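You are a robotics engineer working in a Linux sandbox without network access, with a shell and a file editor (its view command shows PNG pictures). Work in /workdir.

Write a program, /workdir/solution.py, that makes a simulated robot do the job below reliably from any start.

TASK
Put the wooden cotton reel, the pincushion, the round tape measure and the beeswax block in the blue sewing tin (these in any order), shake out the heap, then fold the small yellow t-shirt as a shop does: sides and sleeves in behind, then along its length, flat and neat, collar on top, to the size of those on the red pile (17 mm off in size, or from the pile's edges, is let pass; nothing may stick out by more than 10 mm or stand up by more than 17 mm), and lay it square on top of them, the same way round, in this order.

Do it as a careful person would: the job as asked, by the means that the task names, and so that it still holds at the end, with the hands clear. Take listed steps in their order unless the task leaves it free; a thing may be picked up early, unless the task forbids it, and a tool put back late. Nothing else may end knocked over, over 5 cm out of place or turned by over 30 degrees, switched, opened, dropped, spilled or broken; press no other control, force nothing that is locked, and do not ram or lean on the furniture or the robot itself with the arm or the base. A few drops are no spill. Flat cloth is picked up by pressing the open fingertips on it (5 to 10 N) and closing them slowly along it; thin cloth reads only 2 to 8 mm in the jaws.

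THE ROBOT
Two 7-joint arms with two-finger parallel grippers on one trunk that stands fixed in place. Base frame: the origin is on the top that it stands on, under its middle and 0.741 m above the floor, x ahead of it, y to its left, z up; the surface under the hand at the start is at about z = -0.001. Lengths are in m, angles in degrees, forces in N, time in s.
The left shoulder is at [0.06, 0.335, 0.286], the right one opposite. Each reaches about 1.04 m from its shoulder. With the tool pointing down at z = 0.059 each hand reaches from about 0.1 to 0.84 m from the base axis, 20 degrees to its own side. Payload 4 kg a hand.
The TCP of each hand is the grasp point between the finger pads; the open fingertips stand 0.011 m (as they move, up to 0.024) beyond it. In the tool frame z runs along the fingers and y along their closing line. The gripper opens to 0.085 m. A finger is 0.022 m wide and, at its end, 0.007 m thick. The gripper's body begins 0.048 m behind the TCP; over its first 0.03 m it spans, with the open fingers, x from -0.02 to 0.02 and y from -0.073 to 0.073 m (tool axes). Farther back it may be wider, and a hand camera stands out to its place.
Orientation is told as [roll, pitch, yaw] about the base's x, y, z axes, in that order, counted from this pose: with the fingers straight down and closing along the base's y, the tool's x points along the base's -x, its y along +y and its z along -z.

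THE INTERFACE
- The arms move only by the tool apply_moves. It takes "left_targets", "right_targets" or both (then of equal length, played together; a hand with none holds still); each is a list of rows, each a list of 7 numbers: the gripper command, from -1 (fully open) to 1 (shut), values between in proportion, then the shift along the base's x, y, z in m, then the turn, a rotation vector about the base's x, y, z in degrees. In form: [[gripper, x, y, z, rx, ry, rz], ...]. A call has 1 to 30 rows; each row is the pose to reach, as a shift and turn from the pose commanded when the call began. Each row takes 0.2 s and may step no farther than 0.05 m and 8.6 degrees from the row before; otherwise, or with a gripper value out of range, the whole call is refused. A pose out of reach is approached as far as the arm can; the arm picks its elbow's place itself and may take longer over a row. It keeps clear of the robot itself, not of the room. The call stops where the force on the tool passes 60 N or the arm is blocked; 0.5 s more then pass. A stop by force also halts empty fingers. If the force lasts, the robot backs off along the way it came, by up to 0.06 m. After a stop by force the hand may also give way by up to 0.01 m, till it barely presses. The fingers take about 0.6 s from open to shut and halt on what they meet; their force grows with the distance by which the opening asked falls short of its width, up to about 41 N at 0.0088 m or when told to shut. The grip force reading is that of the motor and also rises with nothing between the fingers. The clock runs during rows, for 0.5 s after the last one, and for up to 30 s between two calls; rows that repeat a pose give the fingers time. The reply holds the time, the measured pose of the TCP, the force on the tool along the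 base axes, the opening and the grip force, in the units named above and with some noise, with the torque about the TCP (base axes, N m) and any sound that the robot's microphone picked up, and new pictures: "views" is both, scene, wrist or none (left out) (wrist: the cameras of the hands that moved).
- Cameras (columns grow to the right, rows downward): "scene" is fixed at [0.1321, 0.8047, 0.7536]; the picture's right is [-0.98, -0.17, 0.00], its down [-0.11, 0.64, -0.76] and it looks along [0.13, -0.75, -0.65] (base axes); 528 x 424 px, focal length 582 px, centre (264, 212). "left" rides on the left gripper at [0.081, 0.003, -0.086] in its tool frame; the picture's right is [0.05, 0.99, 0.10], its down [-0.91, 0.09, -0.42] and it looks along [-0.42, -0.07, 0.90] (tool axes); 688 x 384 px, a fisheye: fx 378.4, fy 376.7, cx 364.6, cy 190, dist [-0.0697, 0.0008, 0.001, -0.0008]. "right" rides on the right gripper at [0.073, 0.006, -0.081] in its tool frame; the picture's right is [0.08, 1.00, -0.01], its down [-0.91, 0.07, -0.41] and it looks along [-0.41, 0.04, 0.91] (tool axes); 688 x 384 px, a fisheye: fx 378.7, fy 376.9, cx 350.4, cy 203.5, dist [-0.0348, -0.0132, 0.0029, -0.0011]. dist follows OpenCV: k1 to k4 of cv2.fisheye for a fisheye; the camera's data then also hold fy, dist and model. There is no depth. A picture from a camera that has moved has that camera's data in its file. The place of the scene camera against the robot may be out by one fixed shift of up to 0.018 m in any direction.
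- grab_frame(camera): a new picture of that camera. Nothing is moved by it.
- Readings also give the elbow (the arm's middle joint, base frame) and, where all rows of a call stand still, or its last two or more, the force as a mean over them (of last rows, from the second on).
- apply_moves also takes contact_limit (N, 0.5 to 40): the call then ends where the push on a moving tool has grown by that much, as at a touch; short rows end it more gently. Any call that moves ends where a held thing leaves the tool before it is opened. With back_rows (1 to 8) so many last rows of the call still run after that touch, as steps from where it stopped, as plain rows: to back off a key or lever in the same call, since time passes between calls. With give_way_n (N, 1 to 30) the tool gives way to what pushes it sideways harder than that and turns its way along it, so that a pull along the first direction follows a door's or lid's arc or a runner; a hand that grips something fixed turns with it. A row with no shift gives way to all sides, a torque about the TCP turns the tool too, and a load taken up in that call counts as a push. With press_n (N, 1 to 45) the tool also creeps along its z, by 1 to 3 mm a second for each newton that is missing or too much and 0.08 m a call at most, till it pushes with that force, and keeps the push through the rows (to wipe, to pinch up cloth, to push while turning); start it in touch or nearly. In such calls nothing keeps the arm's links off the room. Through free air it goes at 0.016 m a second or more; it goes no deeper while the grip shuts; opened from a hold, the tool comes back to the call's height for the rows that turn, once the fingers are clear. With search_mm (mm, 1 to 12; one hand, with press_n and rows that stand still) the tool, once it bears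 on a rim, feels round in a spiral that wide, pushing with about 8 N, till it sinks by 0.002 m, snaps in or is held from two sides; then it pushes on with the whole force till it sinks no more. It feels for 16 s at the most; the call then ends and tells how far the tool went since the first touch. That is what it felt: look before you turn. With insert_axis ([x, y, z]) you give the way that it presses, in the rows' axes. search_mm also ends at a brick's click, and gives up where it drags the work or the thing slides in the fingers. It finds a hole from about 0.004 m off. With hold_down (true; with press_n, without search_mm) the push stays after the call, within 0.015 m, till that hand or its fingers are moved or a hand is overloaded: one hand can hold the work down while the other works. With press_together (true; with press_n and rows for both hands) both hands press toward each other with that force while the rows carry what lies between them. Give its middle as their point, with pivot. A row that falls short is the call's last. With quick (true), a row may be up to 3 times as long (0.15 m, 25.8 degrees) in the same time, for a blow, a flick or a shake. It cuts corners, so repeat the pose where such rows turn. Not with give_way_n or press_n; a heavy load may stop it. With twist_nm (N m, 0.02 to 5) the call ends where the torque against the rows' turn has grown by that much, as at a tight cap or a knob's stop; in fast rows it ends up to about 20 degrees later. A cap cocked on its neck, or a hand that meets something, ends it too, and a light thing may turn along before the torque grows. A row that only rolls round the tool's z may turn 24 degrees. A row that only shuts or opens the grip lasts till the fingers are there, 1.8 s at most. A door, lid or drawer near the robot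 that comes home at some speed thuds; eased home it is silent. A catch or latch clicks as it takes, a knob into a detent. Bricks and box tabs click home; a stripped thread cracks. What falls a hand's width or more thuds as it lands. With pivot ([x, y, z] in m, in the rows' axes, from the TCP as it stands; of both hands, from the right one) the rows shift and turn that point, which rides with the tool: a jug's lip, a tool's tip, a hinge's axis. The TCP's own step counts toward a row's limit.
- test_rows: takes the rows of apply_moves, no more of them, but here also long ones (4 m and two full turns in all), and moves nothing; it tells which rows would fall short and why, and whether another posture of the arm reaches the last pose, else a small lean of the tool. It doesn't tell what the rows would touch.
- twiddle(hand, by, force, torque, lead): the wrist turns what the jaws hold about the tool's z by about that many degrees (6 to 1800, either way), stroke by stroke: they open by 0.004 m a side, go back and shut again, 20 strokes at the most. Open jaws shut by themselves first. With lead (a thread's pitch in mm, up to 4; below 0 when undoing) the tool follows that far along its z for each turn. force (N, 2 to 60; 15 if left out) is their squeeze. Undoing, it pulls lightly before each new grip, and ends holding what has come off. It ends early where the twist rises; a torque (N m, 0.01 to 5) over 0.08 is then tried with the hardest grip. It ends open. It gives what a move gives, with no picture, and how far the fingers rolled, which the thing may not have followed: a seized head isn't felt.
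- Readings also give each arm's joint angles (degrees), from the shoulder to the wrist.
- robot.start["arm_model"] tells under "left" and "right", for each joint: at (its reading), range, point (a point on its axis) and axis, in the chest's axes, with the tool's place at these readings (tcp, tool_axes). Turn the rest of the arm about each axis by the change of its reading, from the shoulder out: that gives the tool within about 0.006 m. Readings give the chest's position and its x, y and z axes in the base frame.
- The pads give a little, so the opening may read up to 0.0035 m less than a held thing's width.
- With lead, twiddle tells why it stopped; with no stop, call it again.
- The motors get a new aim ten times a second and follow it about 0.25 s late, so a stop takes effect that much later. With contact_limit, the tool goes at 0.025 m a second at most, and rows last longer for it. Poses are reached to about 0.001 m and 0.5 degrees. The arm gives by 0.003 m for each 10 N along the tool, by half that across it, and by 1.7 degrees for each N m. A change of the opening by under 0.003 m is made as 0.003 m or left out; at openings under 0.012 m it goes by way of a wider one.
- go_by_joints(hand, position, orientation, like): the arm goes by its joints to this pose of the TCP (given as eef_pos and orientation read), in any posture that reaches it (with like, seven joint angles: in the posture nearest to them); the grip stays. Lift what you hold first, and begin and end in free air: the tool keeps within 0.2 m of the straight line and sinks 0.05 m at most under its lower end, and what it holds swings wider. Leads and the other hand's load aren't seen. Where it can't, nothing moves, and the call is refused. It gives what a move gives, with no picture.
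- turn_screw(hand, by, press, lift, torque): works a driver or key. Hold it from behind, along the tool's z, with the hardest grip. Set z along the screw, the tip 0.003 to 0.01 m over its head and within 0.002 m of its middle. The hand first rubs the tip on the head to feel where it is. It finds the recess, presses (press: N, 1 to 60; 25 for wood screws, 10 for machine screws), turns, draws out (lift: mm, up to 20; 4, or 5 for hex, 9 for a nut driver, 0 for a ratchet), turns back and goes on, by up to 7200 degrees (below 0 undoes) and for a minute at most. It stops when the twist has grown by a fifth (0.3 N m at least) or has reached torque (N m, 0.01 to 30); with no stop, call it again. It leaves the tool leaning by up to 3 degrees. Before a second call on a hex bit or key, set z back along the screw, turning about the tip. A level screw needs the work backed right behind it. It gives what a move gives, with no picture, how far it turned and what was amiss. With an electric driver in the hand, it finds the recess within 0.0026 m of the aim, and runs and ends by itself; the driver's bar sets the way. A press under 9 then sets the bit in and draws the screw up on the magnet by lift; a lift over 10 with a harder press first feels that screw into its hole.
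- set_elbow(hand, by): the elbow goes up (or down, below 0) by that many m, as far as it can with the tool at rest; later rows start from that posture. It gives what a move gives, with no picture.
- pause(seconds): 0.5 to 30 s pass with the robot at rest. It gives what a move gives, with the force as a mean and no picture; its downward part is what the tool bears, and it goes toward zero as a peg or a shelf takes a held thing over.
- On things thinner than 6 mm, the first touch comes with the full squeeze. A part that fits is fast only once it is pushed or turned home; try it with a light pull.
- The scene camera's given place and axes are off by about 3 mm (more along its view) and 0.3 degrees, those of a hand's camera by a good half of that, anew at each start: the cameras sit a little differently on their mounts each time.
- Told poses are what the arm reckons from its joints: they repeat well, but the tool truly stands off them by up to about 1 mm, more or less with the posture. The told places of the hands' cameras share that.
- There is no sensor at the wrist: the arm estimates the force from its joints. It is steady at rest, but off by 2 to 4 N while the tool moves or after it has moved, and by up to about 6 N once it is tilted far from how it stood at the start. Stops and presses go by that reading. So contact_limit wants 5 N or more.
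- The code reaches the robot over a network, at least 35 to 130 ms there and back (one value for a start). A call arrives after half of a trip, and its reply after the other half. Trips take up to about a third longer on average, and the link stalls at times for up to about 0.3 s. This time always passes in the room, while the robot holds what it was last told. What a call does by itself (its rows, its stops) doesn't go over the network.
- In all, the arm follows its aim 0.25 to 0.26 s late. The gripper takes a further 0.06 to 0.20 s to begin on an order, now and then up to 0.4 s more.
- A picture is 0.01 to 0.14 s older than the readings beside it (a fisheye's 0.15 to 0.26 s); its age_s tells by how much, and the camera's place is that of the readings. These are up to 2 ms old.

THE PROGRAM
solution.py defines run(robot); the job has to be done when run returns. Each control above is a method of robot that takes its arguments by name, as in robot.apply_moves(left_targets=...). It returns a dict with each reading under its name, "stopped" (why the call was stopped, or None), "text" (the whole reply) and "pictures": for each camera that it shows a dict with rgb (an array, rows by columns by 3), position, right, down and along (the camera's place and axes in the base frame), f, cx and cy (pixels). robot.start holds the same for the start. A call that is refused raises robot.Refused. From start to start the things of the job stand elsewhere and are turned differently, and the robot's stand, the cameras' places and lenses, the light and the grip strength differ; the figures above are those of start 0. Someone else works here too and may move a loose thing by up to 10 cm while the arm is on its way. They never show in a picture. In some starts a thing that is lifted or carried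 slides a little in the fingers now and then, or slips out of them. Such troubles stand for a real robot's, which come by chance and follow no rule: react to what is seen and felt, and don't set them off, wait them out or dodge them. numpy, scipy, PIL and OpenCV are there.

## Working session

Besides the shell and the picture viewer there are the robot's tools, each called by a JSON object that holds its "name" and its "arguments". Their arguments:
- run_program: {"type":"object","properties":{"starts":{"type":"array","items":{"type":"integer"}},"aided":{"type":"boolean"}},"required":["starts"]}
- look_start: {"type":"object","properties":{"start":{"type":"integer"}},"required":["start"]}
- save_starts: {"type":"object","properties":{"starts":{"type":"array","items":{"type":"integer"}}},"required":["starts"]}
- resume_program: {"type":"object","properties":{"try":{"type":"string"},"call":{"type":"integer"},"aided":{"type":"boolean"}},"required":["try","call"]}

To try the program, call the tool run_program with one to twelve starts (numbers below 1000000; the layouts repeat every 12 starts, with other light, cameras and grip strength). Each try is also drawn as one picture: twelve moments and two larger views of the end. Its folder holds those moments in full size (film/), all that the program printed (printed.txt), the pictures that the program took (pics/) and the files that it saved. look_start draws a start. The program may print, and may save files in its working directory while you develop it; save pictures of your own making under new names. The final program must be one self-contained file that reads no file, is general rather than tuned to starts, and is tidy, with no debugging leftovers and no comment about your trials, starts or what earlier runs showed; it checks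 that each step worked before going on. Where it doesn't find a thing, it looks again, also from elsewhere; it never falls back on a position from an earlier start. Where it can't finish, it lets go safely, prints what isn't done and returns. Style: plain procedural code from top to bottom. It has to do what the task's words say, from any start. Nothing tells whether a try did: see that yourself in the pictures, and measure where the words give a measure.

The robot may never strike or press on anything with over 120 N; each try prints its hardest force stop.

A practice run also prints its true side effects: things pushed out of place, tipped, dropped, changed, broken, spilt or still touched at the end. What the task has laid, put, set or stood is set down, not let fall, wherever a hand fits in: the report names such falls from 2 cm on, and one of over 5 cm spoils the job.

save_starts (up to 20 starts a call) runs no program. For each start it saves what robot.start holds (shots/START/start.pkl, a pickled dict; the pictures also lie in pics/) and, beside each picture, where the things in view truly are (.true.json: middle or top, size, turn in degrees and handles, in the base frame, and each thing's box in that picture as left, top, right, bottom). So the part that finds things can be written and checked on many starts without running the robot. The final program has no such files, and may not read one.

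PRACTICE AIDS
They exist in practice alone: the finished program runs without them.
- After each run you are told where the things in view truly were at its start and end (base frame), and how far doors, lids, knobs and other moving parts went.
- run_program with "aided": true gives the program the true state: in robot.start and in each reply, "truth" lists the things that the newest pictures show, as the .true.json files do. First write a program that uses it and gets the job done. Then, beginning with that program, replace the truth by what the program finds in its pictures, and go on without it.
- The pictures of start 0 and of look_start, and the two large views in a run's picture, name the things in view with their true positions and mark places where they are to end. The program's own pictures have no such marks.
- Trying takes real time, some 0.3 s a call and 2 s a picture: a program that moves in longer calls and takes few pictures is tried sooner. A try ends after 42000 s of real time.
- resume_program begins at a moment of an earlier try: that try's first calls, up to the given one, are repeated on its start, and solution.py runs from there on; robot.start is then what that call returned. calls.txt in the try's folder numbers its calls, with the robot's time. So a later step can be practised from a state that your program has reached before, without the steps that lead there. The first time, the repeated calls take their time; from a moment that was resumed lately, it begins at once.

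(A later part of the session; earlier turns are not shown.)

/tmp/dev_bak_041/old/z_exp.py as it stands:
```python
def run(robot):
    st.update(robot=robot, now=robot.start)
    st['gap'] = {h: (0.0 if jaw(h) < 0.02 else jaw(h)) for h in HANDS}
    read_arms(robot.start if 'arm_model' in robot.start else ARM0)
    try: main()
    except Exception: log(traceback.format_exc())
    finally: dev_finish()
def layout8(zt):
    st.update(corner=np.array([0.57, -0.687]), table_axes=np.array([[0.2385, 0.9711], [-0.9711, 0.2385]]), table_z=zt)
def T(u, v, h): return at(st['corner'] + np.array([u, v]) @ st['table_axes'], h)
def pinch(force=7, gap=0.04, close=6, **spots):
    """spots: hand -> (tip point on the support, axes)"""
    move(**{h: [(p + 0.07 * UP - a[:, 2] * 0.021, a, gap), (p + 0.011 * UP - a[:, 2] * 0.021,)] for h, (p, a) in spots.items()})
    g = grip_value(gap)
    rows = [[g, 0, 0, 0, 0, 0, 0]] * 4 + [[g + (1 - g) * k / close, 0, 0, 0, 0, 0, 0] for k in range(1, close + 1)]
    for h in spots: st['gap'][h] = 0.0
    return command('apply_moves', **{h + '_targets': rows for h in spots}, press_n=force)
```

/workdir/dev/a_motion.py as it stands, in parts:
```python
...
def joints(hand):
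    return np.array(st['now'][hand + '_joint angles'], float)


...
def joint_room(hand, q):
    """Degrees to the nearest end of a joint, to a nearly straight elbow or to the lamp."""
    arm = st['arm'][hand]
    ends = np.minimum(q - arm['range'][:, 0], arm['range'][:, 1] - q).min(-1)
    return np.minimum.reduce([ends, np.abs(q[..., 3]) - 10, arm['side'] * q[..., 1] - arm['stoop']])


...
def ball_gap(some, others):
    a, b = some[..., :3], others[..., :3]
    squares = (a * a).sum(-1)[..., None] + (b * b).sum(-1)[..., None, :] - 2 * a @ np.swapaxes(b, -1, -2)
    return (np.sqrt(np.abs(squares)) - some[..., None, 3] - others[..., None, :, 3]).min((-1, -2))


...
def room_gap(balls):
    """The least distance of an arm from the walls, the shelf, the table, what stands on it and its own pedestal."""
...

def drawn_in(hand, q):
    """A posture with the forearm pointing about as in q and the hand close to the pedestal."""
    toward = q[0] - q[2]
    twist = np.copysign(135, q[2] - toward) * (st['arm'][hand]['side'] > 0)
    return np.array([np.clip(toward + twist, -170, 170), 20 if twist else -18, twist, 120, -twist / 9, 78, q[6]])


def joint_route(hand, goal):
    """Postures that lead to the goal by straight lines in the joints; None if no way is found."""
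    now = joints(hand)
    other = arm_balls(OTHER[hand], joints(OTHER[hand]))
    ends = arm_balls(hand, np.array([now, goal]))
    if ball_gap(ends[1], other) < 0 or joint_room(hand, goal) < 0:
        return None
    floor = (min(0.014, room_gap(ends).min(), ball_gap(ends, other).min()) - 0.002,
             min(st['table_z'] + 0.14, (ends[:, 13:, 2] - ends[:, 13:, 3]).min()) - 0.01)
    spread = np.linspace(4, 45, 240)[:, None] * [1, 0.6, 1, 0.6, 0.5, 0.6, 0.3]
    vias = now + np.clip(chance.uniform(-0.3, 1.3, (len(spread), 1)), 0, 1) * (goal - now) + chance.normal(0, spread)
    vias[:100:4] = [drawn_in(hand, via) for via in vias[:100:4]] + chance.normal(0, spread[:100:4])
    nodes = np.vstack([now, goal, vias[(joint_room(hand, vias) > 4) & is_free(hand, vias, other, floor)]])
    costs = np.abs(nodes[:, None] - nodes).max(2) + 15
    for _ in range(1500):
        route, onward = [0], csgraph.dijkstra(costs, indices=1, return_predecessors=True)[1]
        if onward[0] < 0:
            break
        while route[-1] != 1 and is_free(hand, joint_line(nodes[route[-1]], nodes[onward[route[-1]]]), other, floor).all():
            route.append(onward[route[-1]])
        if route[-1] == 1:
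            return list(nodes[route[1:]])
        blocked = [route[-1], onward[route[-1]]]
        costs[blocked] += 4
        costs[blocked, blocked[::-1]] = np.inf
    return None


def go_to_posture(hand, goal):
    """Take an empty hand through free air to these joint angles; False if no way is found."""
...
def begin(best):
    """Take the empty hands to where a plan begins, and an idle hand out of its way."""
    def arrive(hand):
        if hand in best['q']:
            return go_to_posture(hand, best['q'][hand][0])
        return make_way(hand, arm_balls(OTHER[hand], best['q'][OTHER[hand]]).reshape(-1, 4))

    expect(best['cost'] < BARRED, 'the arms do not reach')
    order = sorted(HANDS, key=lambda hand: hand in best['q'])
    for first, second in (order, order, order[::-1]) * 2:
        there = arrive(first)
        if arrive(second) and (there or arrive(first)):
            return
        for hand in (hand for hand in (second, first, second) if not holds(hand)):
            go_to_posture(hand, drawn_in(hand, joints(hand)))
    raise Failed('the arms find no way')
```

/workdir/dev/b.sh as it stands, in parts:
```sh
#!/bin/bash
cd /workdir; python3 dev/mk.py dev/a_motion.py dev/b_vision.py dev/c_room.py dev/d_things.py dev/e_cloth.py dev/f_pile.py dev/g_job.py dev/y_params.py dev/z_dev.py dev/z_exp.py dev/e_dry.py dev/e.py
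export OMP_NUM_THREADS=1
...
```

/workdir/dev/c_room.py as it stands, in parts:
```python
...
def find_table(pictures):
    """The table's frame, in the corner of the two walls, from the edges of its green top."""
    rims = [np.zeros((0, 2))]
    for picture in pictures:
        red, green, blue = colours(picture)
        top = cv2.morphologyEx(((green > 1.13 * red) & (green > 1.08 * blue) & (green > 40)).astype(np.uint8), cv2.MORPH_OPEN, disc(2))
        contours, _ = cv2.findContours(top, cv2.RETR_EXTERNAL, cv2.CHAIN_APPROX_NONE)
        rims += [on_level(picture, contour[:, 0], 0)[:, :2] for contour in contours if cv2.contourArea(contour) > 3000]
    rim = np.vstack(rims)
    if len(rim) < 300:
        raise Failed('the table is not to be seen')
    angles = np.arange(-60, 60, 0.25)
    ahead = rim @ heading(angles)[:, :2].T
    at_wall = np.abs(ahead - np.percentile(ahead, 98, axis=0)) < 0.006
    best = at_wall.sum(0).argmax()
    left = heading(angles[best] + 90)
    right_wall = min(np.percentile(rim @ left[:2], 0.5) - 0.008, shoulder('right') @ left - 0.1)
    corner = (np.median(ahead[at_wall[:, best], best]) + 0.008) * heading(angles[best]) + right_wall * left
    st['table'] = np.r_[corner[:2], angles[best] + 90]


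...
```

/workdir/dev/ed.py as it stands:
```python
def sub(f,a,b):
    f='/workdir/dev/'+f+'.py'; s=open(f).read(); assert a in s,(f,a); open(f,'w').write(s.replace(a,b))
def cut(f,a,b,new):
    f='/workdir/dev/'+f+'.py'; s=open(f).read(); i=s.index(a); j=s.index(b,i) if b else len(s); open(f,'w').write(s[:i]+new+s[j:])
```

```bash
cd /workdir; cat dev/f_pile.py dev/g_job.py
```

```text
# ---------------------------------------------------------------- onto the pile

GRIP_DEPTH = 0.02                   # how far in from its edge the folded shirt is pinched
SPRING = 0.006                      # how much of a pull it loses when it is let go
SHORT = 0.03                        # how far short of its place it is laid first, so that the pile's corners show
AXLE = 0.044                        # how far behind its middle it turns when it is trailed
BODY = (0.2, 0.176)                 # a folded shirt without its collar
CORNERS = np.array([(1, 1), (-1, 1), (-1, -1), (1, -1)]) * PILE[:2] / 2
RIM = np.linspace(CORNERS, np.roll(CORNERS, 1, 0), 5, endpoint=False).reshape(-1, 2)
DRAG_RADIUS = 0.058                 # how far from its middle the pile's drag on the table acts

# Where the pile can be pushed, and the way into it there.
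SPOTS = np.array([(x, side * PILE[1] / 2, -90 * side) for side in (-1, 1) for x in (-0.075, 0, 0.075)]
                 + [(end * PILE[0] / 2, y, 90 + 90 * end) for end in (-1, 1) for y in (-0.06, 0, 0.06)])


def see_pile():
    """Find the frame of the pile's top shirt, with x toward its collar and away from its print."""
    pictures = view(patch(st['pile'], (-0.14, -0.12), (0.14, 0.12), PILE[2]), (0.4, 0.48), steep=4)
    frame, score = find(pictures, 'pile', st['pile'], 0.12)
    expect(score > SURE, 'the red pile is not to be seen')
    red, cells = from_above(pictures, redness, frame, 0.14, 0.034)[0], grid(0.14, CELL)
    inner = (np.abs(cells) < 0.07).all(2)
    red = red > 0.45 * np.median(red[inner])
    if cells[inner & ~red][:, 0].sum() > 0:
        frame, red = shifted(frame, 0, 0, 180), red[::-1, ::-1]
    exact = packet_of(frame, outline_of(red))[0]
    st['pile'][:] = exact if length(exact[:2] - frame[:2]) < 0.015 and abs(exact[2] - frame[2]) < 4 else frame


def off_body(frame, points):
    return beside(shifted(frame, -0.009), BODY, points)


def follow_pile(ways=(1, 1, 1)):
    """Correct x, y and yaw of the pile's top shirt by what the newest pictures show of it beside the yellow one."""
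    red, known = from_above(st['pictures'], redness, st['pile'], 0.2, 0.036)
    cells = grid(0.2, CELL)
    yellow = outline_of(cv2.dilate((from_above(st['pictures'], yellowness, st['pile'], 0.2, 0.036)[0] > 0.22).astype(np.uint8), disc(1)))
    expect(yellow is not None, 'the yellow shirt is not on the pile')
    votes = np.where(red > 0.7, 1, -1) * (known & ~filled(cv2.convexHull(yellow.astype(np.float32))[:, 0], 0.2) & (cells[..., 0] < 0.06))
    shifts = np.array([np.insert(grid(0.05, CELL), 2, yaw, axis=2) for yaw in range(-12, 13)])
    bodies = [off_body(np.array([0, 0, yaw]), grid(0.15, CELL)) < 0 for yaw in shifts[:, 0, 0, 2]]
    scores = [cv2.matchTemplate(votes.astype(np.float32), body.astype(np.float32), cv2.TM_CCORR) for body in bodies]
    st['pile'][:] = shifted(st['pile'], *shifts.reshape(-1, 3)[(scores - length(shifts * [1500, 1500, 3])).argmax()] * ways)


def see_packet(near):
    height, st['loose'] = level(near) + 0.012, near[2]
    outline = see_cloth(near, patch(near, (-0.14, -0.12), (0.14, 0.12), height), height, (0.42, 0.5), steep=5)
    expect(print_shows(outline), 'the front of the shirt is not on top')
    rough = best_fit(outline, CORNERS, 36)
    packet, outline = packet_of(shifted(near, *rough), into(rough, outline))
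    expect(overlap(outline, CORNERS) > 0.75, 'the folded shirt is out of shape')
    return packet, outline


def fold_edge(outline):
    return np.median(edge(outline[:, ::-1], np.linspace(-0.06, 0.06, 7), -1))


def routes(packet, goal):
    """The frames along many routes on which the shirt, drawn by its fold, follows like a trailer to the goal.

    Each is made of a straight, a bend, a straight, a bend and a straight; a radius above zero bends to the left.
    """
    radii = np.outer((1, -1), (0.07, 0.095, 0.125, 0.17, 0.25)).ravel()
    lead, first, second, last = np.transpose([*itertools.product(np.arange(0, 0.25, 0.04), radii, radii, (0, 0.03, 0.08, 0.15, 0.22, 0.3))])
    yaw = packet[2] + 180
    between = out_of(goal, np.c_[AXLE + last, -second]) - out_of(packet, np.c_[AXLE - lead, -first])
    slant = np.arcsin(np.clip((second - first) / length(between), -1, 1))
    across = bearing(between) - np.degrees(slant)
    bends = [np.abs(radius) * np.radians(np.sign(radius) * angle % 360) for radius, angle in ((first, across - yaw), (second, goal[2] + 180 - across))]
    legs = [(lead, np.inf), (bends[0], first), (length(between) * np.cos(slant), np.inf), (bends[1], second), (last, np.inf)]
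    left, place = np.linspace(0, sum(long for long, _ in legs), 40), out_of(packet, (AXLE, 0))
    for long, radius in legs:
        part = np.clip(left, 0, long)
        angle = np.degrees(part / radius)
        left, place, yaw = left - long, place + (part * np.sinc(angle / 360))[..., None] * heading(yaw + angle / 2), yaw + angle
    return np.dstack([(place + AXLE * heading(yaw))[..., :2], yaw - 180])[:, np.abs(slant) < 1.5]


def best_route(packet, pile):
    """The frames along a short, smooth route with room round it that brings the folded shirt onto a pile."""
    frames = routes(packet, shifted(pile, SHORT))
    swept = placed(frames[1:], RIM)
    steps, turns = length(np.diff(frames[..., :2], axis=0)), np.radians(np.diff(frames[..., 2], axis=0))
    near = np.clip(1 - beside(pile, PILE, swept).min(2) / 0.06, 0.0, 2.5)
    room = free_room(swept, but='pile').min(2)
    crowded = lack(room, 0.025, 0.002) + lack(room, 0.005, 0.0005)
    costs = (steps * (10 + 20 * near + crowded) + turns ** 2 / steps * (0.1 + 8 * near + (turns / steps / 12) ** 4)).sum(0)
    return {'cost': costs.min(), 'frames': frames[:, costs.argmin()], 'pile': pile}


def best_landing(packet):
    """The best route onto the pile, which may be turned toward it where room is short."""
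    def turned(yaw):
        pile = shifted(st['home'], 0, np.clip(yaw / 500, -0.022, 0.022), yaw)
        room = free_room(out_of(pile, RIM), but='pile').min()
        return dearer(best_route(packet, pile), (yaw != 0) * (20 + abs(yaw) / 4 + lack(room, 0.005, 0.001)))

    return cheapest(map(turned, (0, -22, 22, -31, 31, -40, 40)), 55)


def pushed(x, y, way, far):
    """How a folded shirt shifts and turns in its own frame when a spot of it is moved this far."""
    along, across, _ = heading(way).T
    spin = (x * across - y * along) / (DRAG_RADIUS ** 2 + x * x + y * y)
    angle = np.degrees(spin * far)
    drift = (along + spin * y) * heading(angle / 2).T + (across - spin * x) * heading(angle / 2 + 90).T
    return np.c_[(far * np.sinc(angle / 360) * drift[:2]).T, angle]


def plan_push(x, y, way, far):
    """A plan to push the pile with the side of the fingers, whose tips reach down to its lowest shirt."""
    first, middle, last = (shifted(shifted(st['pile'], *shift), x, y, way) for shift in pushed(x, y, np.full(3, way), np.linspace(0, far, 3)))
    stations = ((first, 0.02, 0.14, 25), (first, 0.02, 0.07, 8), (first, 0.02, 0, 0), (middle, 0, 0, 0), (last, 0, 0, 0),
                (last, 0.02, 0.003, 0), (last, 0.02, 0.14, 25))

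    def planned(lean, hand):
        path = [(out_of(frame, (-back - FINGER / 2, 0), 0.006 + abs(lean) / 5000 + up),
                 turn(lean * heading(frame[2])) @ tool(frame[2], 11, frame[2]), slack) for frame, back, up, slack in stations]
        return dearer(plan_either_way({hand: path}, 0.01), abs(lean) / 5)

    return cheapest(itertools.starmap(planned, itertools.product((0, 18, -18, 32, -32, 44, -44), HANDS)), 20)


def push(spot):
    """Push the pile (x, y, way, how far) and note where that should leave it."""
    best = plan_push(*spot)
    begin(best)
    (hand, path), = best['path'].items()
    if move({hand: [(*path[0], 0.01), path[1]]}) and move({hand: [path[2]]}, contact_limit=6):
        move({hand: path[3:]}, 0.015)
        st['pile'][:] = shifted(st['pile'], *pushed(*np.transpose([spot]))[0])
    else:
        move({hand: path[1::-1]})


def next_push(goal):
    """The first of the two pushes that bring the pile nearest to a frame."""
    reach = [plan_push(*spot, 0.04)['cost'] for spot in SPOTS]
    which, slant, far = np.transpose([*itertools.product(range(len(SPOTS)), (0, -20, 20), np.r_[0, 0.012:0.11:0.006])])
    pushes = np.c_[SPOTS[which.astype(int)] + np.outer(slant, (0, 0, 1)), far]
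    shifts, costs = pushed(*pushes.T), (far > 0) * (3 + np.take(reach, which.astype(int)) / 10 + 20 * far + np.abs(slant) / 20)
    misses = (length(placed(shifts, shifts[:, :2]) - into(st['pile'], goal)) / 0.005) ** 2
    misses += ((shifts[:, 2:] + shifts[:, 2] - wrap(goal[2] - st['pile'][2])) / 2) ** 2
    room = free_room(out_of(st['pile'], placed(shifts, RIM)), but='pile').min(1)
    cramped = lack(room, min(0.015, room[0], free_room(out_of(goal, RIM), but='pile').min()), 0.002)
    for _ in range(8):
        best = pushes[((misses + costs).min(1) + costs + cramped + BARRED * (far == 0)).argmin()]
        if plan_push(*best)['cost'] < BARRED:
            return best
        costs += BARRED * (far > 0) * (pushes[:, :3] == best[:3]).all(1)
    raise Failed('the pile is out of reach')


def pile_miss(goal):
    return length(st['pile'][:2] - goal[:2]) + abs(wrap(st['pile'][2] - goal[2])) / 400


def push_pile(goal, see, first=None):
    """Push the pile as near to a frame as it gets, after a first push if one is given; `see` finds it anew."""
    box = st['boxes'].pop('pile')
    for attempt in range(7):
        if first is None and pile_miss(goal) < 0.017 + 0.002 * attempt:
            break
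        with contextlib.suppress(Failed):
            push(first or next_push(goal))
            see()
        first = None
    st['boxes']['pile'] = box


def plan_transfer(packet, outline):
    """A plan to drag the folded shirt low along the best route, lifting its fold only over the pile's edge."""
    packet = shifted(packet, fold_edge(outline) + PILE[0] / 2)
    frames, grip = best_route(packet, st['pile'])['frames'], np.array([(GRIP_DEPTH - PILE[0] / 2, 0)])
    places = placed(frames, grip)[:, 0]
    run = np.cumsum(length(np.diff(places, axis=0, prepend=places[:1])))
    fold = beside(st['pile'], PILE, placed(frames, grip + np.outer((-0.08, 0, 0.08), (0, 1))))
    first, rim = (run[off > -0.005].max(initial=0) for off in (fold.min(1), fold[:, 1]))
    nodes = np.linspace(0, run[-1], 2 + int(run[-1] / 0.04))
    heights = np.interp(nodes, [first - 0.12, first - 0.035, min(rim + 0.015, run[-1] - 0.05), run[-1]], [0.035, P['lift'], P['lift'], PILE[2] + 0.02])
    frames = np.column_stack([np.interp(nodes, run, column) for column in frames.T])
    places, outs = placed(frames, grip)[:, 0], frames[:, 2] + 180
    path = [(at(place, height), tool(angle + 90), 58) for place, height, angle in zip(places, heights, outs)]
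    end, axes, _ = path.pop()
    path += [(end + far * heading(outs[-1]), axes, 35) for far in (0, 0.06)]
    return cheapest(plan_pinch({hand: (at(places[0], 0.004), outs[0])}, {hand: path[1:]}, 2 * GRIP_DEPTH) for hand in HANDS)


def draw(best, spot):
    """Draw the shirt as planned, follow the top red one if it slips along, and let go at its spot (x, y, way out)."""
    (hand, path), = pinch(best).items()
    kept(follow({hand: path[:-1]}, 0.025))
    axes = upright(hand)

    def over_spot(far, height):
        return out_of(shifted(st['pile'], *spot), (far, 0), PILE[2] + height), axes, 46

    for _ in range(4):
        st['pictures'] = [look(hand)]
        follow_pile((1, 0, 0))
        if length((over_spot(0, 0)[0] - pose(hand)[0])[:2]) < 0.006:
            break
        kept(carry({hand: [over_spot(0, 0.02)]}, pace=0.015))
    carry({hand: [over_spot(0, 0.012)]})
    move({hand: [(None, None, 0.025)]})
    carry({hand: [over_spot(0.035, 0.024), over_spot(0.035, 0.12)]}, pace=0.02)


def tug(packet, outline):
    """Draw the shirt square on the pile, by the spot of its fold or sides that moves and turns it most nearly so."""
    spots = [(edge(outline[:, ::-1], y, -1) + GRIP_DEPTH, y, 180) for y in np.linspace(-0.05, 0.05, 11)]
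    spots += [(x, edge(outline, x, side) - side * GRIP_DEPTH, 90 * side) for side in (-1, 1) for x in np.linspace(-0.06, 0.04, 11)]
    x, y, out, slant, far = np.transpose([(*spot, slant, far) for spot in spots for slant in range(-50, 51, 5) for far in np.arange(0.004, 0.1, 0.002)])
    shifts = pushed(x, y, out + slant, far)
    costs = (length(shifts[:, :2] - into(packet, st['pile'])) / 0.003) ** 2 + ((shifts[:, 2] - wrap(st['pile'][2] - packet[2])) / 1.7) ** 2
    i = (costs + (slant / 35) ** 2 + np.where(out == 180, (y / 0.04) ** 2, 4)).argmin()
    start = shifted(packet, x[i], y[i], out[i])
    end = shifted(shifted(shifted(packet, *shifts[i]), x[i], y[i], out[i]), SPRING)
    path = [(out_of(end, (beyond, 0), PILE[2] + 0.02), tool(end[2] + 90), 35) for beyond in (0, 0.035)]
    best = cheapest(plan_pinch({hand: (at(start, 0.004), start[2])}, {hand: path}, 2 * GRIP_DEPTH) for hand in HANDS)
    P['tug'] = (x[i], y[i], out[i], slant[i], far[i])
    draw(best, (*into(st['pile'], end), end[2] - st['pile'][2]))


def see_stack():
    """Look at the shirt on the pile and at the red one under it; give the shirt's frame and outline."""
    packet, outline = see_packet(st['pile'])
    follow_pile()
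    return packet, outline


def check_stack(packet, outline):
    points = into(st['pile'], out_of(packet, outline))
    expect(np.abs(np.ptp(outline, axis=0) - PILE[:2]).max() < P['final'], 'the shirt is not of the size of the red ones')
    expect(np.abs([points.max(0), -points.min(0)] - CORNERS[0]).max() < P['final'], 'the shirt does not lie square on the pile')


def lay_on_pile(packet):
    """Turn the pile toward the folded shirt if need be, draw the shirt onto it, square them and push the pile back."""
    see_pile()
    landing = best_landing(packet)['pile']
    st['boxes']['shirt'] = (packet, PILE)
    push_pile(landing, see_pile)
    del st['boxes']['shirt']
    landing = st['pile'].copy()
    draw(plan_transfer(*see_packet(packet)), (GRIP_DEPTH + SHORT - PILE[0] / 2, 0, 180))
    slipped = -into(landing, st['pile'])[0]
    if slipped > 0.012:
        see_stack()
        push_pile(landing, see_stack, (-PILE[0] / 2, 0, 0, slipped + 0.004))
    packet, outline = see_stack()
    for good in (0, 0.016, 0.02):
        if pile_miss(packet) > good:
            tug(packet, outline)
            packet, outline = see_stack()
    check_stack(packet, outline)
    push_pile(st['home'], see_stack)
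    st['pile'][:] = see_stack()[0]
    check_stack(*see_stack())


# ---------------------------------------------------------------- the job

def best_frame(frames, costs, judge, good, apart):
    """The best of some frames by their rough costs, together with what a closer look by `judge` adds."""
    tried = []
    while len(tried) < 20 and len(frames) and min(tried, default=(np.inf,))[0] > costs.min() + good + 5 * len(tried):
        frame = frames[costs.argmin()]
        tried.append((costs.min() + judge(frame), *frame))
        different = length(frames[:, :2] - frame[:2]) + 0.002 * np.abs(frames[:, 2] - frame[2]) > apart
        frames, costs = frames[different], costs[different]
    expect(tried, 'there is no room on the table')
    return np.array(min(tried)[1:])


def reach_cost(hand, places, x, y, *outs):
    """A rough cost for a hand to pinch at a spot, best with the first of these bearings, for each of many folding places."""
    leans, outs = np.radians([0, 16, -16, 25, -25, 35, -35])[:, None, None, None], np.array(outs)[:, None]
    tips = np.c_[placed(places, np.array([(x, y)]))[:, 0], np.zeros(len(places))]
    span = length(tips + (TIP + WRIST) * (np.sin(leans) * heading(places[:, 2] + outs + 90) + np.cos(leans) * UP) - shoulder(hand))
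    costs = lack(span, 0.28, 0.015) + lack(-span, -0.68, 0.012) + lack(-span, -0.712, 0.001) + 6 * leans[..., 0] ** 2
    costs += np.abs(outs - outs[0]) / 3 + lack(length(tips[:, :2] - shoulder(hand)[:2]), 0.27, 0.008)
    return costs.min((0, 1)) + lack(np.abs(beside(st['board'], BOARD, tips)), 0.048, 0.009)


def pinching_cost(places, first, second):
    """The same for both hands at two spots."""
    return np.minimum(*(reach_cost('left', places, *a) + reach_cost('right', places, *b) for a, b in ((first, second), (second, first))))


def folding_cost(place):
    st['place'], cost = place, plan_length(shifted(place, 0.012), outline_of(filled(STRIP)))['cost']
    for side in (-1, 1):
        cost += plan_side(place, outline_of(filled(OPEN)), side, side * WIDTH / 2)['cost'] if cost < BARRED else BARRED
    return cost


def opening_cost(across):
    st['across'] = across
    return plan_shoulders(outline_of(filled(ACROSS)))['cost']


def choose_place():
    """Choose where to fold, with room for the open shirt and its edges in reach, and where to lay it across first."""
    places = np.array([shifted(st['table'], along, out, yaw - 90) for along in np.arange(0.25, TABLE[0] - 0.25, 0.015)
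                       for out in np.arange(0.25, 0.5, 0.015) for yaw in range(-40, 41, 10)])
    places = places[free_room(placed(places, RIM - [0.13, 0]), but='pile').min(1) > 0]
    room = free_room(placed(places, outline_of(filled(OPEN))[::20])).min(1)
    places, room = places[room > 0], room[room > 0]
    costs = lack(room, 0.035, 0.006) + lack(free_room(placed(places, OPEN[[3, 5, 6, 8]])), 0.085, 0.012).sum(1)
    costs += (places[:, 2] / 20) ** 2 + ((places[:, 2] + 90 - st['table'][2]) / 15) ** 2
    costs += pinching_cost(places, (0.2, 0.07, 0, 35), (0.2, -0.07, 0, -35))
    for side in (-1, 1):
        costs += pinching_cost(places, (-0.16, 0.16 * side, 90 * side, 125 * side, 170 * side), (0.11, 0.24 * side, 90 * side))
    st['place'] = best_frame(places, costs, folding_cost, 40, 0.03)
    shifts = lattice((-0.08, -0.06), (0.08, 0.06), 13)
    places = np.array([shifted(st['place'], *shift) for shift in shifts])
    costs = lack(free_room(placed(places, ACROSS)).min(1), 0.06, 0.008) + (length(shifts) / 0.03) ** 2
    st['across'] = best_frame(places, costs + pinching_cost(places, (-0.058, 0.235, 82, 57), (0.17, -0.008, 12, -13)), opening_cost, 30, 0.025)


def see_heap():
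    """Search the table for the yellow shirt, and give a frame at it and its outline."""
    for frame in [st['place'], st['pile']] + [shifted(st['table'], along, 0.4) for along in (0.35, 1.1)]:
        with contextlib.suppress(Failed):
            outline = see_cloth(frame, patch(frame, (-0.3, -0.15), (0, 0.15)), 0.01)
            middle = shifted(frame, *outline.mean(0))
            if level(middle) < PILE[2] and np.abs(outline).max() < REACH - 0.01:
                return frame, outline
            return middle, see_cloth(middle, patch(middle, (-0.15, -0.15), (0.15, 0.15)), level(middle) + 0.01)
    raise Failed('the yellow shirt is not to be seen')


def parking_cost(goal):
    """What it costs to take the tin to a place and back, and to fold while it stands there."""
    cost = 2 * plan_tin(st['tin'], goal)['cost'] + 2 * plan_tin(goal, st['tin'])['cost']
    if cost < BARRED:
        st['boxes']['tin'] = (goal, (*TIN[:2], TIN_FULL))
        cost += folding_cost(st['place'])
        del st['boxes']['tin']
    return cost


def parking_place(heap):
    """A place for the tin that is out of the way of the folding and of the way from there to the pile."""
    home = st['tin']
    goals = np.array([np.r_[shifted(st['table'], along, out)[:2], home[2] + wrap(st['table'][2] + yaw - home[2], 180)]
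                      for along in np.arange(0.1, TABLE[0], 0.025) for out in np.arange(0.09, TABLE[1], 0.025) for yaw in (0, 45, 90, 135)])
    goals = goals[free_room(placed(goals, footprint(TIN))).min(1) > 0.008]
    swept = placed(np.linspace(home, goals, 14)[1:], footprint(TIN, 5))
    room = np.minimum(free_room(swept), beside(*heap, swept)).min((0, 2))
    frames = best_landing(shifted(st['place'], -0.13, 0, 180))['frames']
    busy = [(st['place'], (0.47, 0.52)), (st['board'], BOARD)] + [(frame, PILE) for frame in frames[::2]]
    clear = np.min([beside(*box, swept[-1]).min(1) for box in busy], 0)
    costs = lack(room, 0.02, 0.004) + lack(clear, 0.07, 0.012) + 5 * length(goals[:, :2] - home[:2]) + np.abs(goals[:, 2] - home[2]) / 60
    walls = placed(np.linspace(home, goals, 8), np.array([(TIN[0] / 2, 0), (-TIN[0] / 2, 0)]))
    spans = np.array([length(walls - shoulder(hand)[:2]) for hand in HANDS])
    costs += (lack(spans, 0.25, 0.01) + lack(-spans, -0.66, 0.005) + lack(into(st['table'], walls).min(-1), 0.1, 0.01)).max(1).min((0, 2))
    return best_frame(goals, costs, parking_cost, 30 + folding_cost(st['place']), 0.1)


def spread(frame, outline, tip):
    """Pick the shirt up by a tip, shake it out and lay it open, face down; give its frame and outline."""
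    st['loose'] += 100
    take_tip(frame, outline, tip)
    st['loose'] = st['place'][2]
    take_tail()
    outline = lay_across()
    expect(overlap(into(best_fit(outline, ACROSS, 24), outline), ACROSS) > 0.86, 'the shirt is still tangled')
    expect(not print_shows(outline), 'the shirt lies face up')
    follow(pinch(plan_shoulders(outline)))
    release()
    outline = see_cloth(st['place'], patch(st['place'], (-0.21, -0.22), (0.22, 0.22)))
    st['loose'] += -90 if print_shows(outline) else 90
    expect(not print_shows(outline), 'the shirt lies face up')
    frame, outline = lined_up(st['place'], outline)
    expect(overlap(outline, OPEN) > 0.88, 'the shirt does not lie open')
    return frame, outline


def fold(frame, outline):
    """Fold the open shirt's sides in and its collar end over; give the frame of the folded shirt."""
    xs, line = np.linspace(-0.17, 0.13, 13), -WIDTH / 2
    for side in (-1, 1):
        lead_cloth(plan_side(frame, outline, side, line))
        outline = see_cloth(frame, patch(frame, (-0.21, -0.11), (0.23, 0.17 - 0.06 * side)), 0.01)
        expect(np.abs(edge(outline, xs, side) - line).max() < 0.025, 'a side is not folded in straight')
        line = np.median(edge(outline, xs, side)) + WIDTH
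    lead_cloth(plan_length(frame, outline))
    return see_packet(shifted(frame, -0.13, 0, 180))[0]


def make_room():
    """Choose where to fold and carry the tin out of the way."""
    see_pile()
    st.setdefault('home', st['pile'].copy())
    st.setdefault('tin home', st['tin'])
    choose_place()
    frame, outline = see_heap()
    move_tin(parking_place((shifted(frame, *(outline.min(0) + outline.max(0)) / 2), np.ptp(outline, axis=0))))


def put_shirt_away():
    """Shake out, fold and lay the shirt. After a mishap it is taken by its far corner on the side st['loose']."""
    frame, outline = see_heap()
    if 'loose' in st:
        tip = far_corner(frame, outline, st['loose'])
    else:
        tip = outline[(length(outline - outline.mean(0)) - 0.2 * length(outline - into(frame, st['board']))).argmax()]
        st['loose'] = st['place'][2]
    lay_on_pile(fold(*spread(frame, outline, tip)))


def put_pile_back():
    if 'home' in st and pile_miss(st['home']) > 0.04:
        push_pile(st['home'], see_pile if st['left undone'] else see_stack)
        expect(pile_miss(st['home']) < 0.045, 'it does not get there')


def put_tin_back():
    if 'tin home' in st:
        move_tin(st['tin home'])
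        fill_tin()


def attempt(what, step, times):
    """Try a step up to so many times, letting go after each mishap; False if it is left undone."""
    for _ in range(times):
        try:
            step()
            return True
        except Failed as trouble:
            print('Trouble with %s: %s' % (what, trouble))
            release()
    st['left undone'].append(what)
    return False


def job():
    steps = [('finding the things', survey, 3), ('filling the tin', fill_tin, 3), ('making room to fold', make_room, 3),
             ('folding the shirt onto the pile', put_shirt_away, P['tries'])]
    while steps and attempt(*steps.pop(0)):
        pass
    st['left undone'] += [what for what, _, _ in steps]
    attempt('putting the pile back', put_pile_back, 2)
    attempt('putting the tin back', put_tin_back, 3)
    print('Not done: ' + '; '.join(st['left undone']) if st['left undone'] else 'Done.')
```

```bash
cd /workdir; python3 - <<'E'
exec(open('dev/ed.py').read())
sub('c_room','angles = np.arange(-60, 60, 0.25)','angles = np.arange(-45, 45, 0.25)')
sub('a_motion',"if ball_gap(ends[1], other) < 0 or joint_room(hand, goal) < 0:","if min(ball_gap(ends[1], other), room_gap(ends[1]), joint_room(hand, goal)) < 0:")
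sub('a_motion','''def drawn_in(hand, q):
    """A posture with the forearm pointing about as in q and the hand close to the pedestal."""''','''def drawn_in(hand, q, less=0):
    """A posture with the forearm pointing about as in q and the hand close to the pedestal, or some degrees less so."""''')
sub('a_motion',"20 if twist else -18, twist, 120, -twist / 9, 78, q[6]])","20 if twist else less - 18, twist, 120, -twist / 9, 78 - less, q[6]])")
sub('a_motion',"            go_to_posture(hand, drawn_in(hand, joints(hand)))","            any(go_to_posture(hand, drawn_in(hand, joints(hand), less)) for less in (0, 10, 20))")
E
cat dev/res.py; cat dev/z_exp.py | head -80; python3 dev/res.py 043.15 043.21 043.22 043.23 043.12 043.14
```

```text
"""res.py RUN...: observer pictures, top view with the pile's edges, and stereo height map"""
exec(open('/workdir/dev/off.py').read())
ims=[];names=[]
def stereo(ms,pile,lo=0.036):
    global CELL
    CELL=0.00125; hs=lo+np.arange(0,0.074,0.002); cost=[]; rgbs=[]
    for h in hs:
        m=[rgb_map([p],pile,0.16,h).astype(np.float32) for p in ms]; rgbs.append((m[0]+m[1])/2)
        g=[np.log(x+20) for x in m]; g=[cv2.GaussianBlur(x,(0,0),0.7)-cv2.GaussianBlur(x,(0,0),4) for x in g]
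        B=lambda x:cv2.GaussianBlur(x.sum(2),(0,0),4)
        cost.append(sum(B(a*b)/np.sqrt(B(a**2)*B(b**2)+1e-12) for a,b in itertools.combinations(g,2)))
    k=ndimage.gaussian_filter(np.array(cost),(0.5,1.6,1.6)).argmax(0); H=hs[k]-lo-0.006
    im=rgb_map(ms,pile,0.16,lo+0.02)
    y=yellowness({'rgb':im})>0.22; o=outline_of(y); y=filled(o,0.16)
    hm=np.ascontiguousarray(cv2.applyColorMap(np.clip(H/0.05*255,0,255).astype(np.uint8),cv2.COLORMAP_JET)[...,::-1]*y[...,None])
    for a in (im,hm): cv2.rectangle(a,(128-71,128-86),(128+71,128+86),(255,255,255),1)
    CELL=0.002
    return im[::-1,::-1],hm[::-1,::-1],o,np.percentile(H[cv2.erode(y.astype(np.uint8),disc(8))>0],[50,90,99.7])
if __name__=='__main__':
  for r in sys.argv[1:]:
    sh=load(r); pile=st['pile'].copy()
    ms=[p for p in sh if (p.get('group') or 0)<0]
    red=sorted([t for p in sh[-40:] for t in p["truth"] or [] if "red t" in t["name"] and t["centre"][2]-st["table_z"]>0.02],key=lambda t:0)
    if red: pile=np.r_[red[-1]["centre"][:2],pile[2]+wrap(red[-1]["yaw"]+90-pile[2],180)]
    for k in range(0,len(ms),3):
        im,hm,o,H=stereo(ms[k:k+3],pile)
        print(r,'extent',o.min(0),o.max(0),'H med/90/max',H,[round(t['top_z']-st['table_z']-0.042,3) for t in ms[k]['truth'] or [] if 'yellow' in t['name']])
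        ims+=[im,hm]; names+=[r,'']
  tiles(ims,6,names)
def layout(i, zt):
    global A
    st.update(table=np.array(LAY[i][0]), table_z=zt); A = st['table'][2] - 90
    st['boxes'] = {k.replace('folded red t-shirt', 'pile'): (np.array(f), s) for k, (f, s) in LAY[i][1].items() if k not in ('mending board', 'blue sewing tin')}
    st['board'] = np.array(LAY[i][1]['mending board'][0]); st['tin'] = np.array(LAY[i][1]['blue sewing tin'][0]) + [0, 0, 90]
def T(u, v, h=0): return out_of(st['table'], (u, v), h)
def go(hand, p, axes, slack=0):
    begin(plan({hand: [(p, axes, slack)]}, True))
def own(i):
    s = DEV['shirt']; return np.array((s['own_corners'] + [s['neck']])[i])
def true_things(frame=None):
    st.setdefault('things', {})
    for p in view(patch(st['board'], (-0.15, -0.1), (0.15, 0.1), 0.02) if frame is None else patch(frame, (-0.1, -0.1), (0.1, 0.1), 0.02), heights=(0.33, 0.42), most=1):
        for t in p['truth']:
            for name in SIZES:
                if name in t['name']: st['things'][name] = np.r_[t['centre'][:2], t['yaw']]
            if t['name'] == 'blue sewing tin': st['tin'] = np.r_[t['centre'][:2], t['yaw'] + 90]
            if t['name'] == 'mending board': st['board'] = np.r_[t['centre'][:2], t['yaw']]
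def observe(target, balls):
    eyes = np.array([T(u, v, h) for u in np.arange(0.3, 0.8, 0.05) for v in np.arange(0.2, 0.8, 0.05) for h in (0.15, 0.22, 0.3)])
    d = target - eyes
    axes = np.array([tool(bearing(x), np.degrees(np.arccos(-unit(x)[2])) + 12, bearing(x)) for x in d])
    q, there = postures('right', eyes, axes, 0)
    cost = strain('right', q, there, balls) + 20 * np.abs(length(d) - 0.3) + BARRED * (ball_gap(arm_balls('right', q)[:, 6:], balls) < 0.04)
    cost += np.abs(q - joints('right')).max(1) / 40
    for i in np.argsort(cost)[:12]:
        if go_to_posture('right', q[i]): log('cost observer', cost[i], into(st['table'], eyes[i])); break
def measure(pile, hand='left', top=0.06):
    ps = view(patch(pile, (-0.16, -0.15), (0.16, 0.15), top), heights=(0.42, 0.5), most=1); hand = ps[0]['cam']
    tip, axes = pose(hand)
    for k in (1, 0):
        ways = [plan({hand: [(*pose(hand), 0), (tip + d * unit(axes[:, k] * [1, 1, 0]), axes, 0)]}) for d in (0.08, -0.08)]
        move({hand: cheapest(ways)['path'][hand][1:]}, rest=1); ps.append(look(hand))
    for p in ps: p.update(group=-DEV['n'], mid=at(pile), level=top)
    return ps
print = log
def traced(name, show=lambda r: ''):
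    f = globals()[name]
    def g(*a, **k):
        r = f(*a, **k); log('##', name, 'call', DEV['n'], show(r)); keep(); return r
    globals()[name] = g
_begin = begin
def begin(best):
    if best['cost'] > 40: log('cost', round(best['cost']), traceback.extract_stack()[-4].name); why(best)
    try: _begin(best)
    except Failed: log('goal', {h: (q[0], best['path'][h][0][0]) for h, q in best['q'].items()}, [joints(h) for h in HANDS]); raise
_overlap = overlap
def overlap(a, b): r = _overlap(a, b); log('## overlap', round(r, 2)); return r
def finish_measure():
    with contextlib.suppress(Exception): measure(st['pile'])
043.15 extent [-0.11  -0.096] [0.116 0.085] H med/90/max [0.02  0.03  0.036] [np.float64(0.046)]
043.21 extent [-0.111 -0.09 ] [0.115 0.09 ] H med/90/max [0.022 0.038 0.062] [np.float64(0.051)]
043.22 extent [-0.11  -0.084] [0.111 0.1  ] H med/90/max [0.022 0.03  0.044] [np.float64(0.042)]
043.23 extent [-0.114 -0.094] [0.124 0.091] H med/90/max [0.018 0.03  0.047] [np.float64(0.044)]
043.12 extent [-0.104 -0.086] [0.12  0.091] H med/90/max [0.02  0.026 0.052] [np.float64(0.036)]
043.14 extent [-0.113 -0.095] [0.114 0.096] H med/90/max [0.018 0.024 0.05 ] [np.float64(0.033)]
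```

View /workdir/pics/a.png

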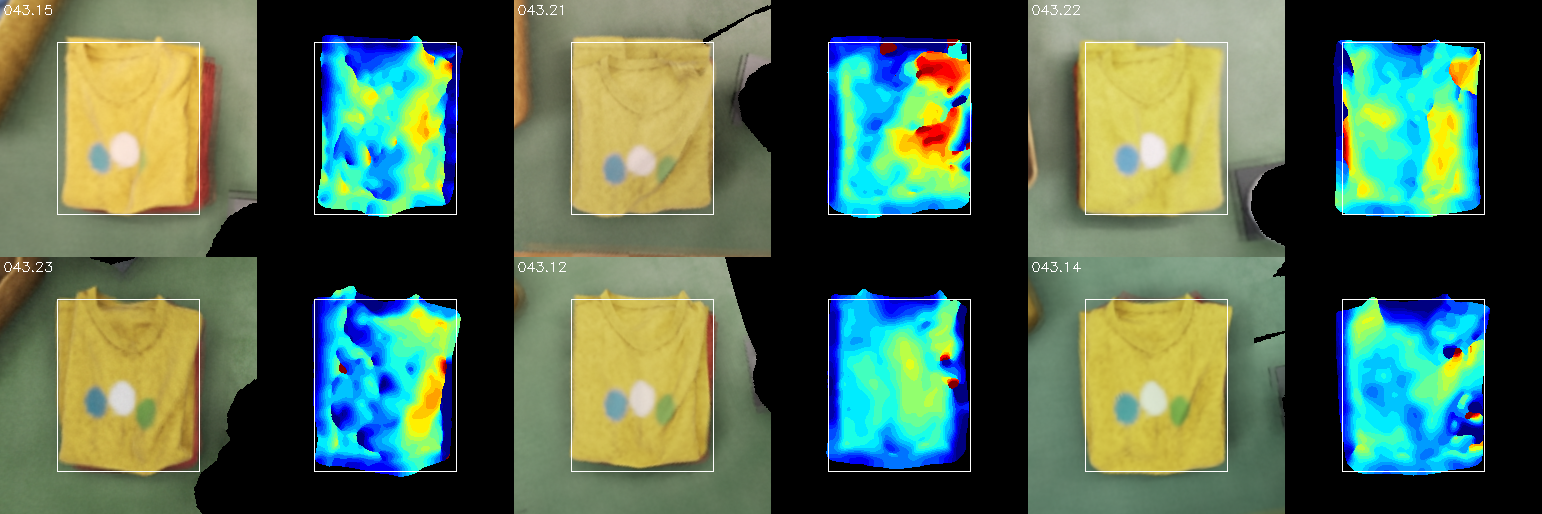

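```bash
cd /workdir; cat dev/sc.py; for r in 12 13 14 15 17 18 20 21 22 23 43; do echo -n "$r: "; grep -B1 "## see_cloth" runs/043_start$r/out.txt | grep -o "top [0-9.]*" | cut -c5- | tr '\n' ' '; grep "## survey" runs/043_start$r/out.txt | grep -o "float64([-0-9.]\{7\}"; done
```

```text
"""sc.py reach scale cN run.start[:i,j] : maps at each see_cloth"""
exec(open('/workdir/dev/off.py').read())
import re
reach,scale=float(sys.argv[1]),float(sys.argv[2]); ims=[];names=[];cols=None; dflt=''
for a in sys.argv[3:]:
    if a.startswith('c'): cols=int(a[1:]); continue
    if a.startswith(':'): dflt=a[1:]; continue
    r,_,ix=a.partition(':'); ix=ix or dflt; sh=load(r); groups=[]; cur=[]
    for l in open(folder(r)+'/out.txt'):
        if ' apply ' in l or l.startswith('## see_pile'): cur=[]
        m=re.search(r'snap#(\d+)',l)
        if m: cur.append(sh[int(m[1])])
        if l.startswith('## see_cloth') and cur: groups.append(cur); cur=[]
    for i in ([int(x) for x in ix.split(',')] if ix else range(len(groups))):
        if i>=len(groups) or -i>len(groups): ims.append(None); names.append(''); continue
        ps=groups[i]; lv=ps[0].get('level',0.008); fr=st['pile'].copy() if lv>0.04 else st['place'].copy()
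        o=outline_of(cv2.morphologyEx((from_above(ps,yellowness,fr,0.5,lv)[0]>0.25).astype(np.uint8),cv2.MORPH_OPEN,disc(5)))
        if o is not None and lv<0.04: fr[:2]=out_of(fr,(o.min(0)+o.max(0))/2)[:2]
        CELL=0.002/scale; im=np.ascontiguousarray(rgb_map(ps,fr,reach,lv)[::-1,::-1]); n=len(im); px=lambda p:((reach-into(fr,p)[:,::-1])/CELL).astype(np.int32)
        for k in np.arange(0,2*reach,0.05): cv2.line(im,(int(k/CELL),n-6),(int(k/CELL),n),(255,255,255),1)
        if lv>0.04: cv2.polylines(im,[px(out_of(fr,CORNERS))],1,(255,255,255))
        for t in [x for p in ps for x in p['truth'] or [] if 'yellow' in x['name']][:1]:
            for c in px(t['own_corners']+[t['neck']]): cv2.circle(im,tuple(c.tolist()),2,(255,0,0),-1)
            cv2.putText(im,f"{t['top_z']-st['table_z']-0.042*(lv>0.04):.3f} {t['lies_open']}",(3,n-10),0,0.4,(255,255,255),1)
        CELL=0.002; ims.append(im); names.append(f'{r}:{i} c{ps[-1]["call"]}')
z=0*next(i for i in ims if i is not None)
tiles([z if i is None else i for i in ims],cols,names)
12: 0.108 0.108 0.252 0.03 0.024 0.028 0.057 0.05 0.05 0.075 0.074 0.075 0.075 0.075 float64(-0.0029
13: 0.104 0.104 0.249 0.024 0.026 0.034 0.038 0.044 0.044 0.07 0.07 0.07 0.07 0.07 float64(-0.0064
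14: 0.105 0.105 0.25 0.029 0.03 0.032 0.032 0.044 0.044 0.071 0.07 0.07 0.07 0.07 float64(-0.0054
15: 0.101 0.101 0.248 0.025 0.011 0.022 0.03 0.039 0.039 0.073 0.073 0.073 0.079 0.078 0.078 0.078 0.078 float64(-0.0098
17: 0.11 0.11 0.254 0.035 0.027 0.032 0.04 0.051 0.051 0.08 0.08 0.079 0.079 0.079 float64(-0.0006
18: 0.105 0.105 0.25 0.028 0.021 0.029 0.03 0.038 0.038 0.074 0.074 0.074 0.075 0.075 0.074 0.074 0.074 0.074 float64(-0.0055
20: 0.106 0.106 0.252 0.03 0.023 0.027 0.049 0.04 0.04 0.073 0.075 0.075 0.075 float64(-0.0050
21: 0.104 0.104 0.248 0.026 0.015 0.027 0.033 0.038 0.038 0.084 0.085 0.085 0.085 0.085 float64(-0.0078
22: 0.106 0.106 0.255 0.028 0.02 0.027 0.028 0.041 0.041 0.078 0.079 0.079 0.079 float64(-0.0048
23: 0.109 0.109 0.26 0.033 0.018 0.034 0.038 0.061 0.061 0.078 0.078 0.078 0.085 0.084 0.084 0.084 0.084 0.084 0.084 float64(-0.0019
43: 0.107 0.107 0.255 0.03 0.026 0.031 0.056 0.05 0.05 0.079 0.078 0.078 0.078 0.078 0.078 0.078 0.078 float64(-0.0038
```

```bash
cd /workdir; python3 dev/sc.py 0.27 1.3 c4 :4,5,6,7 043.21 043.22 043.23 043.15
```

```text
(no output)
```

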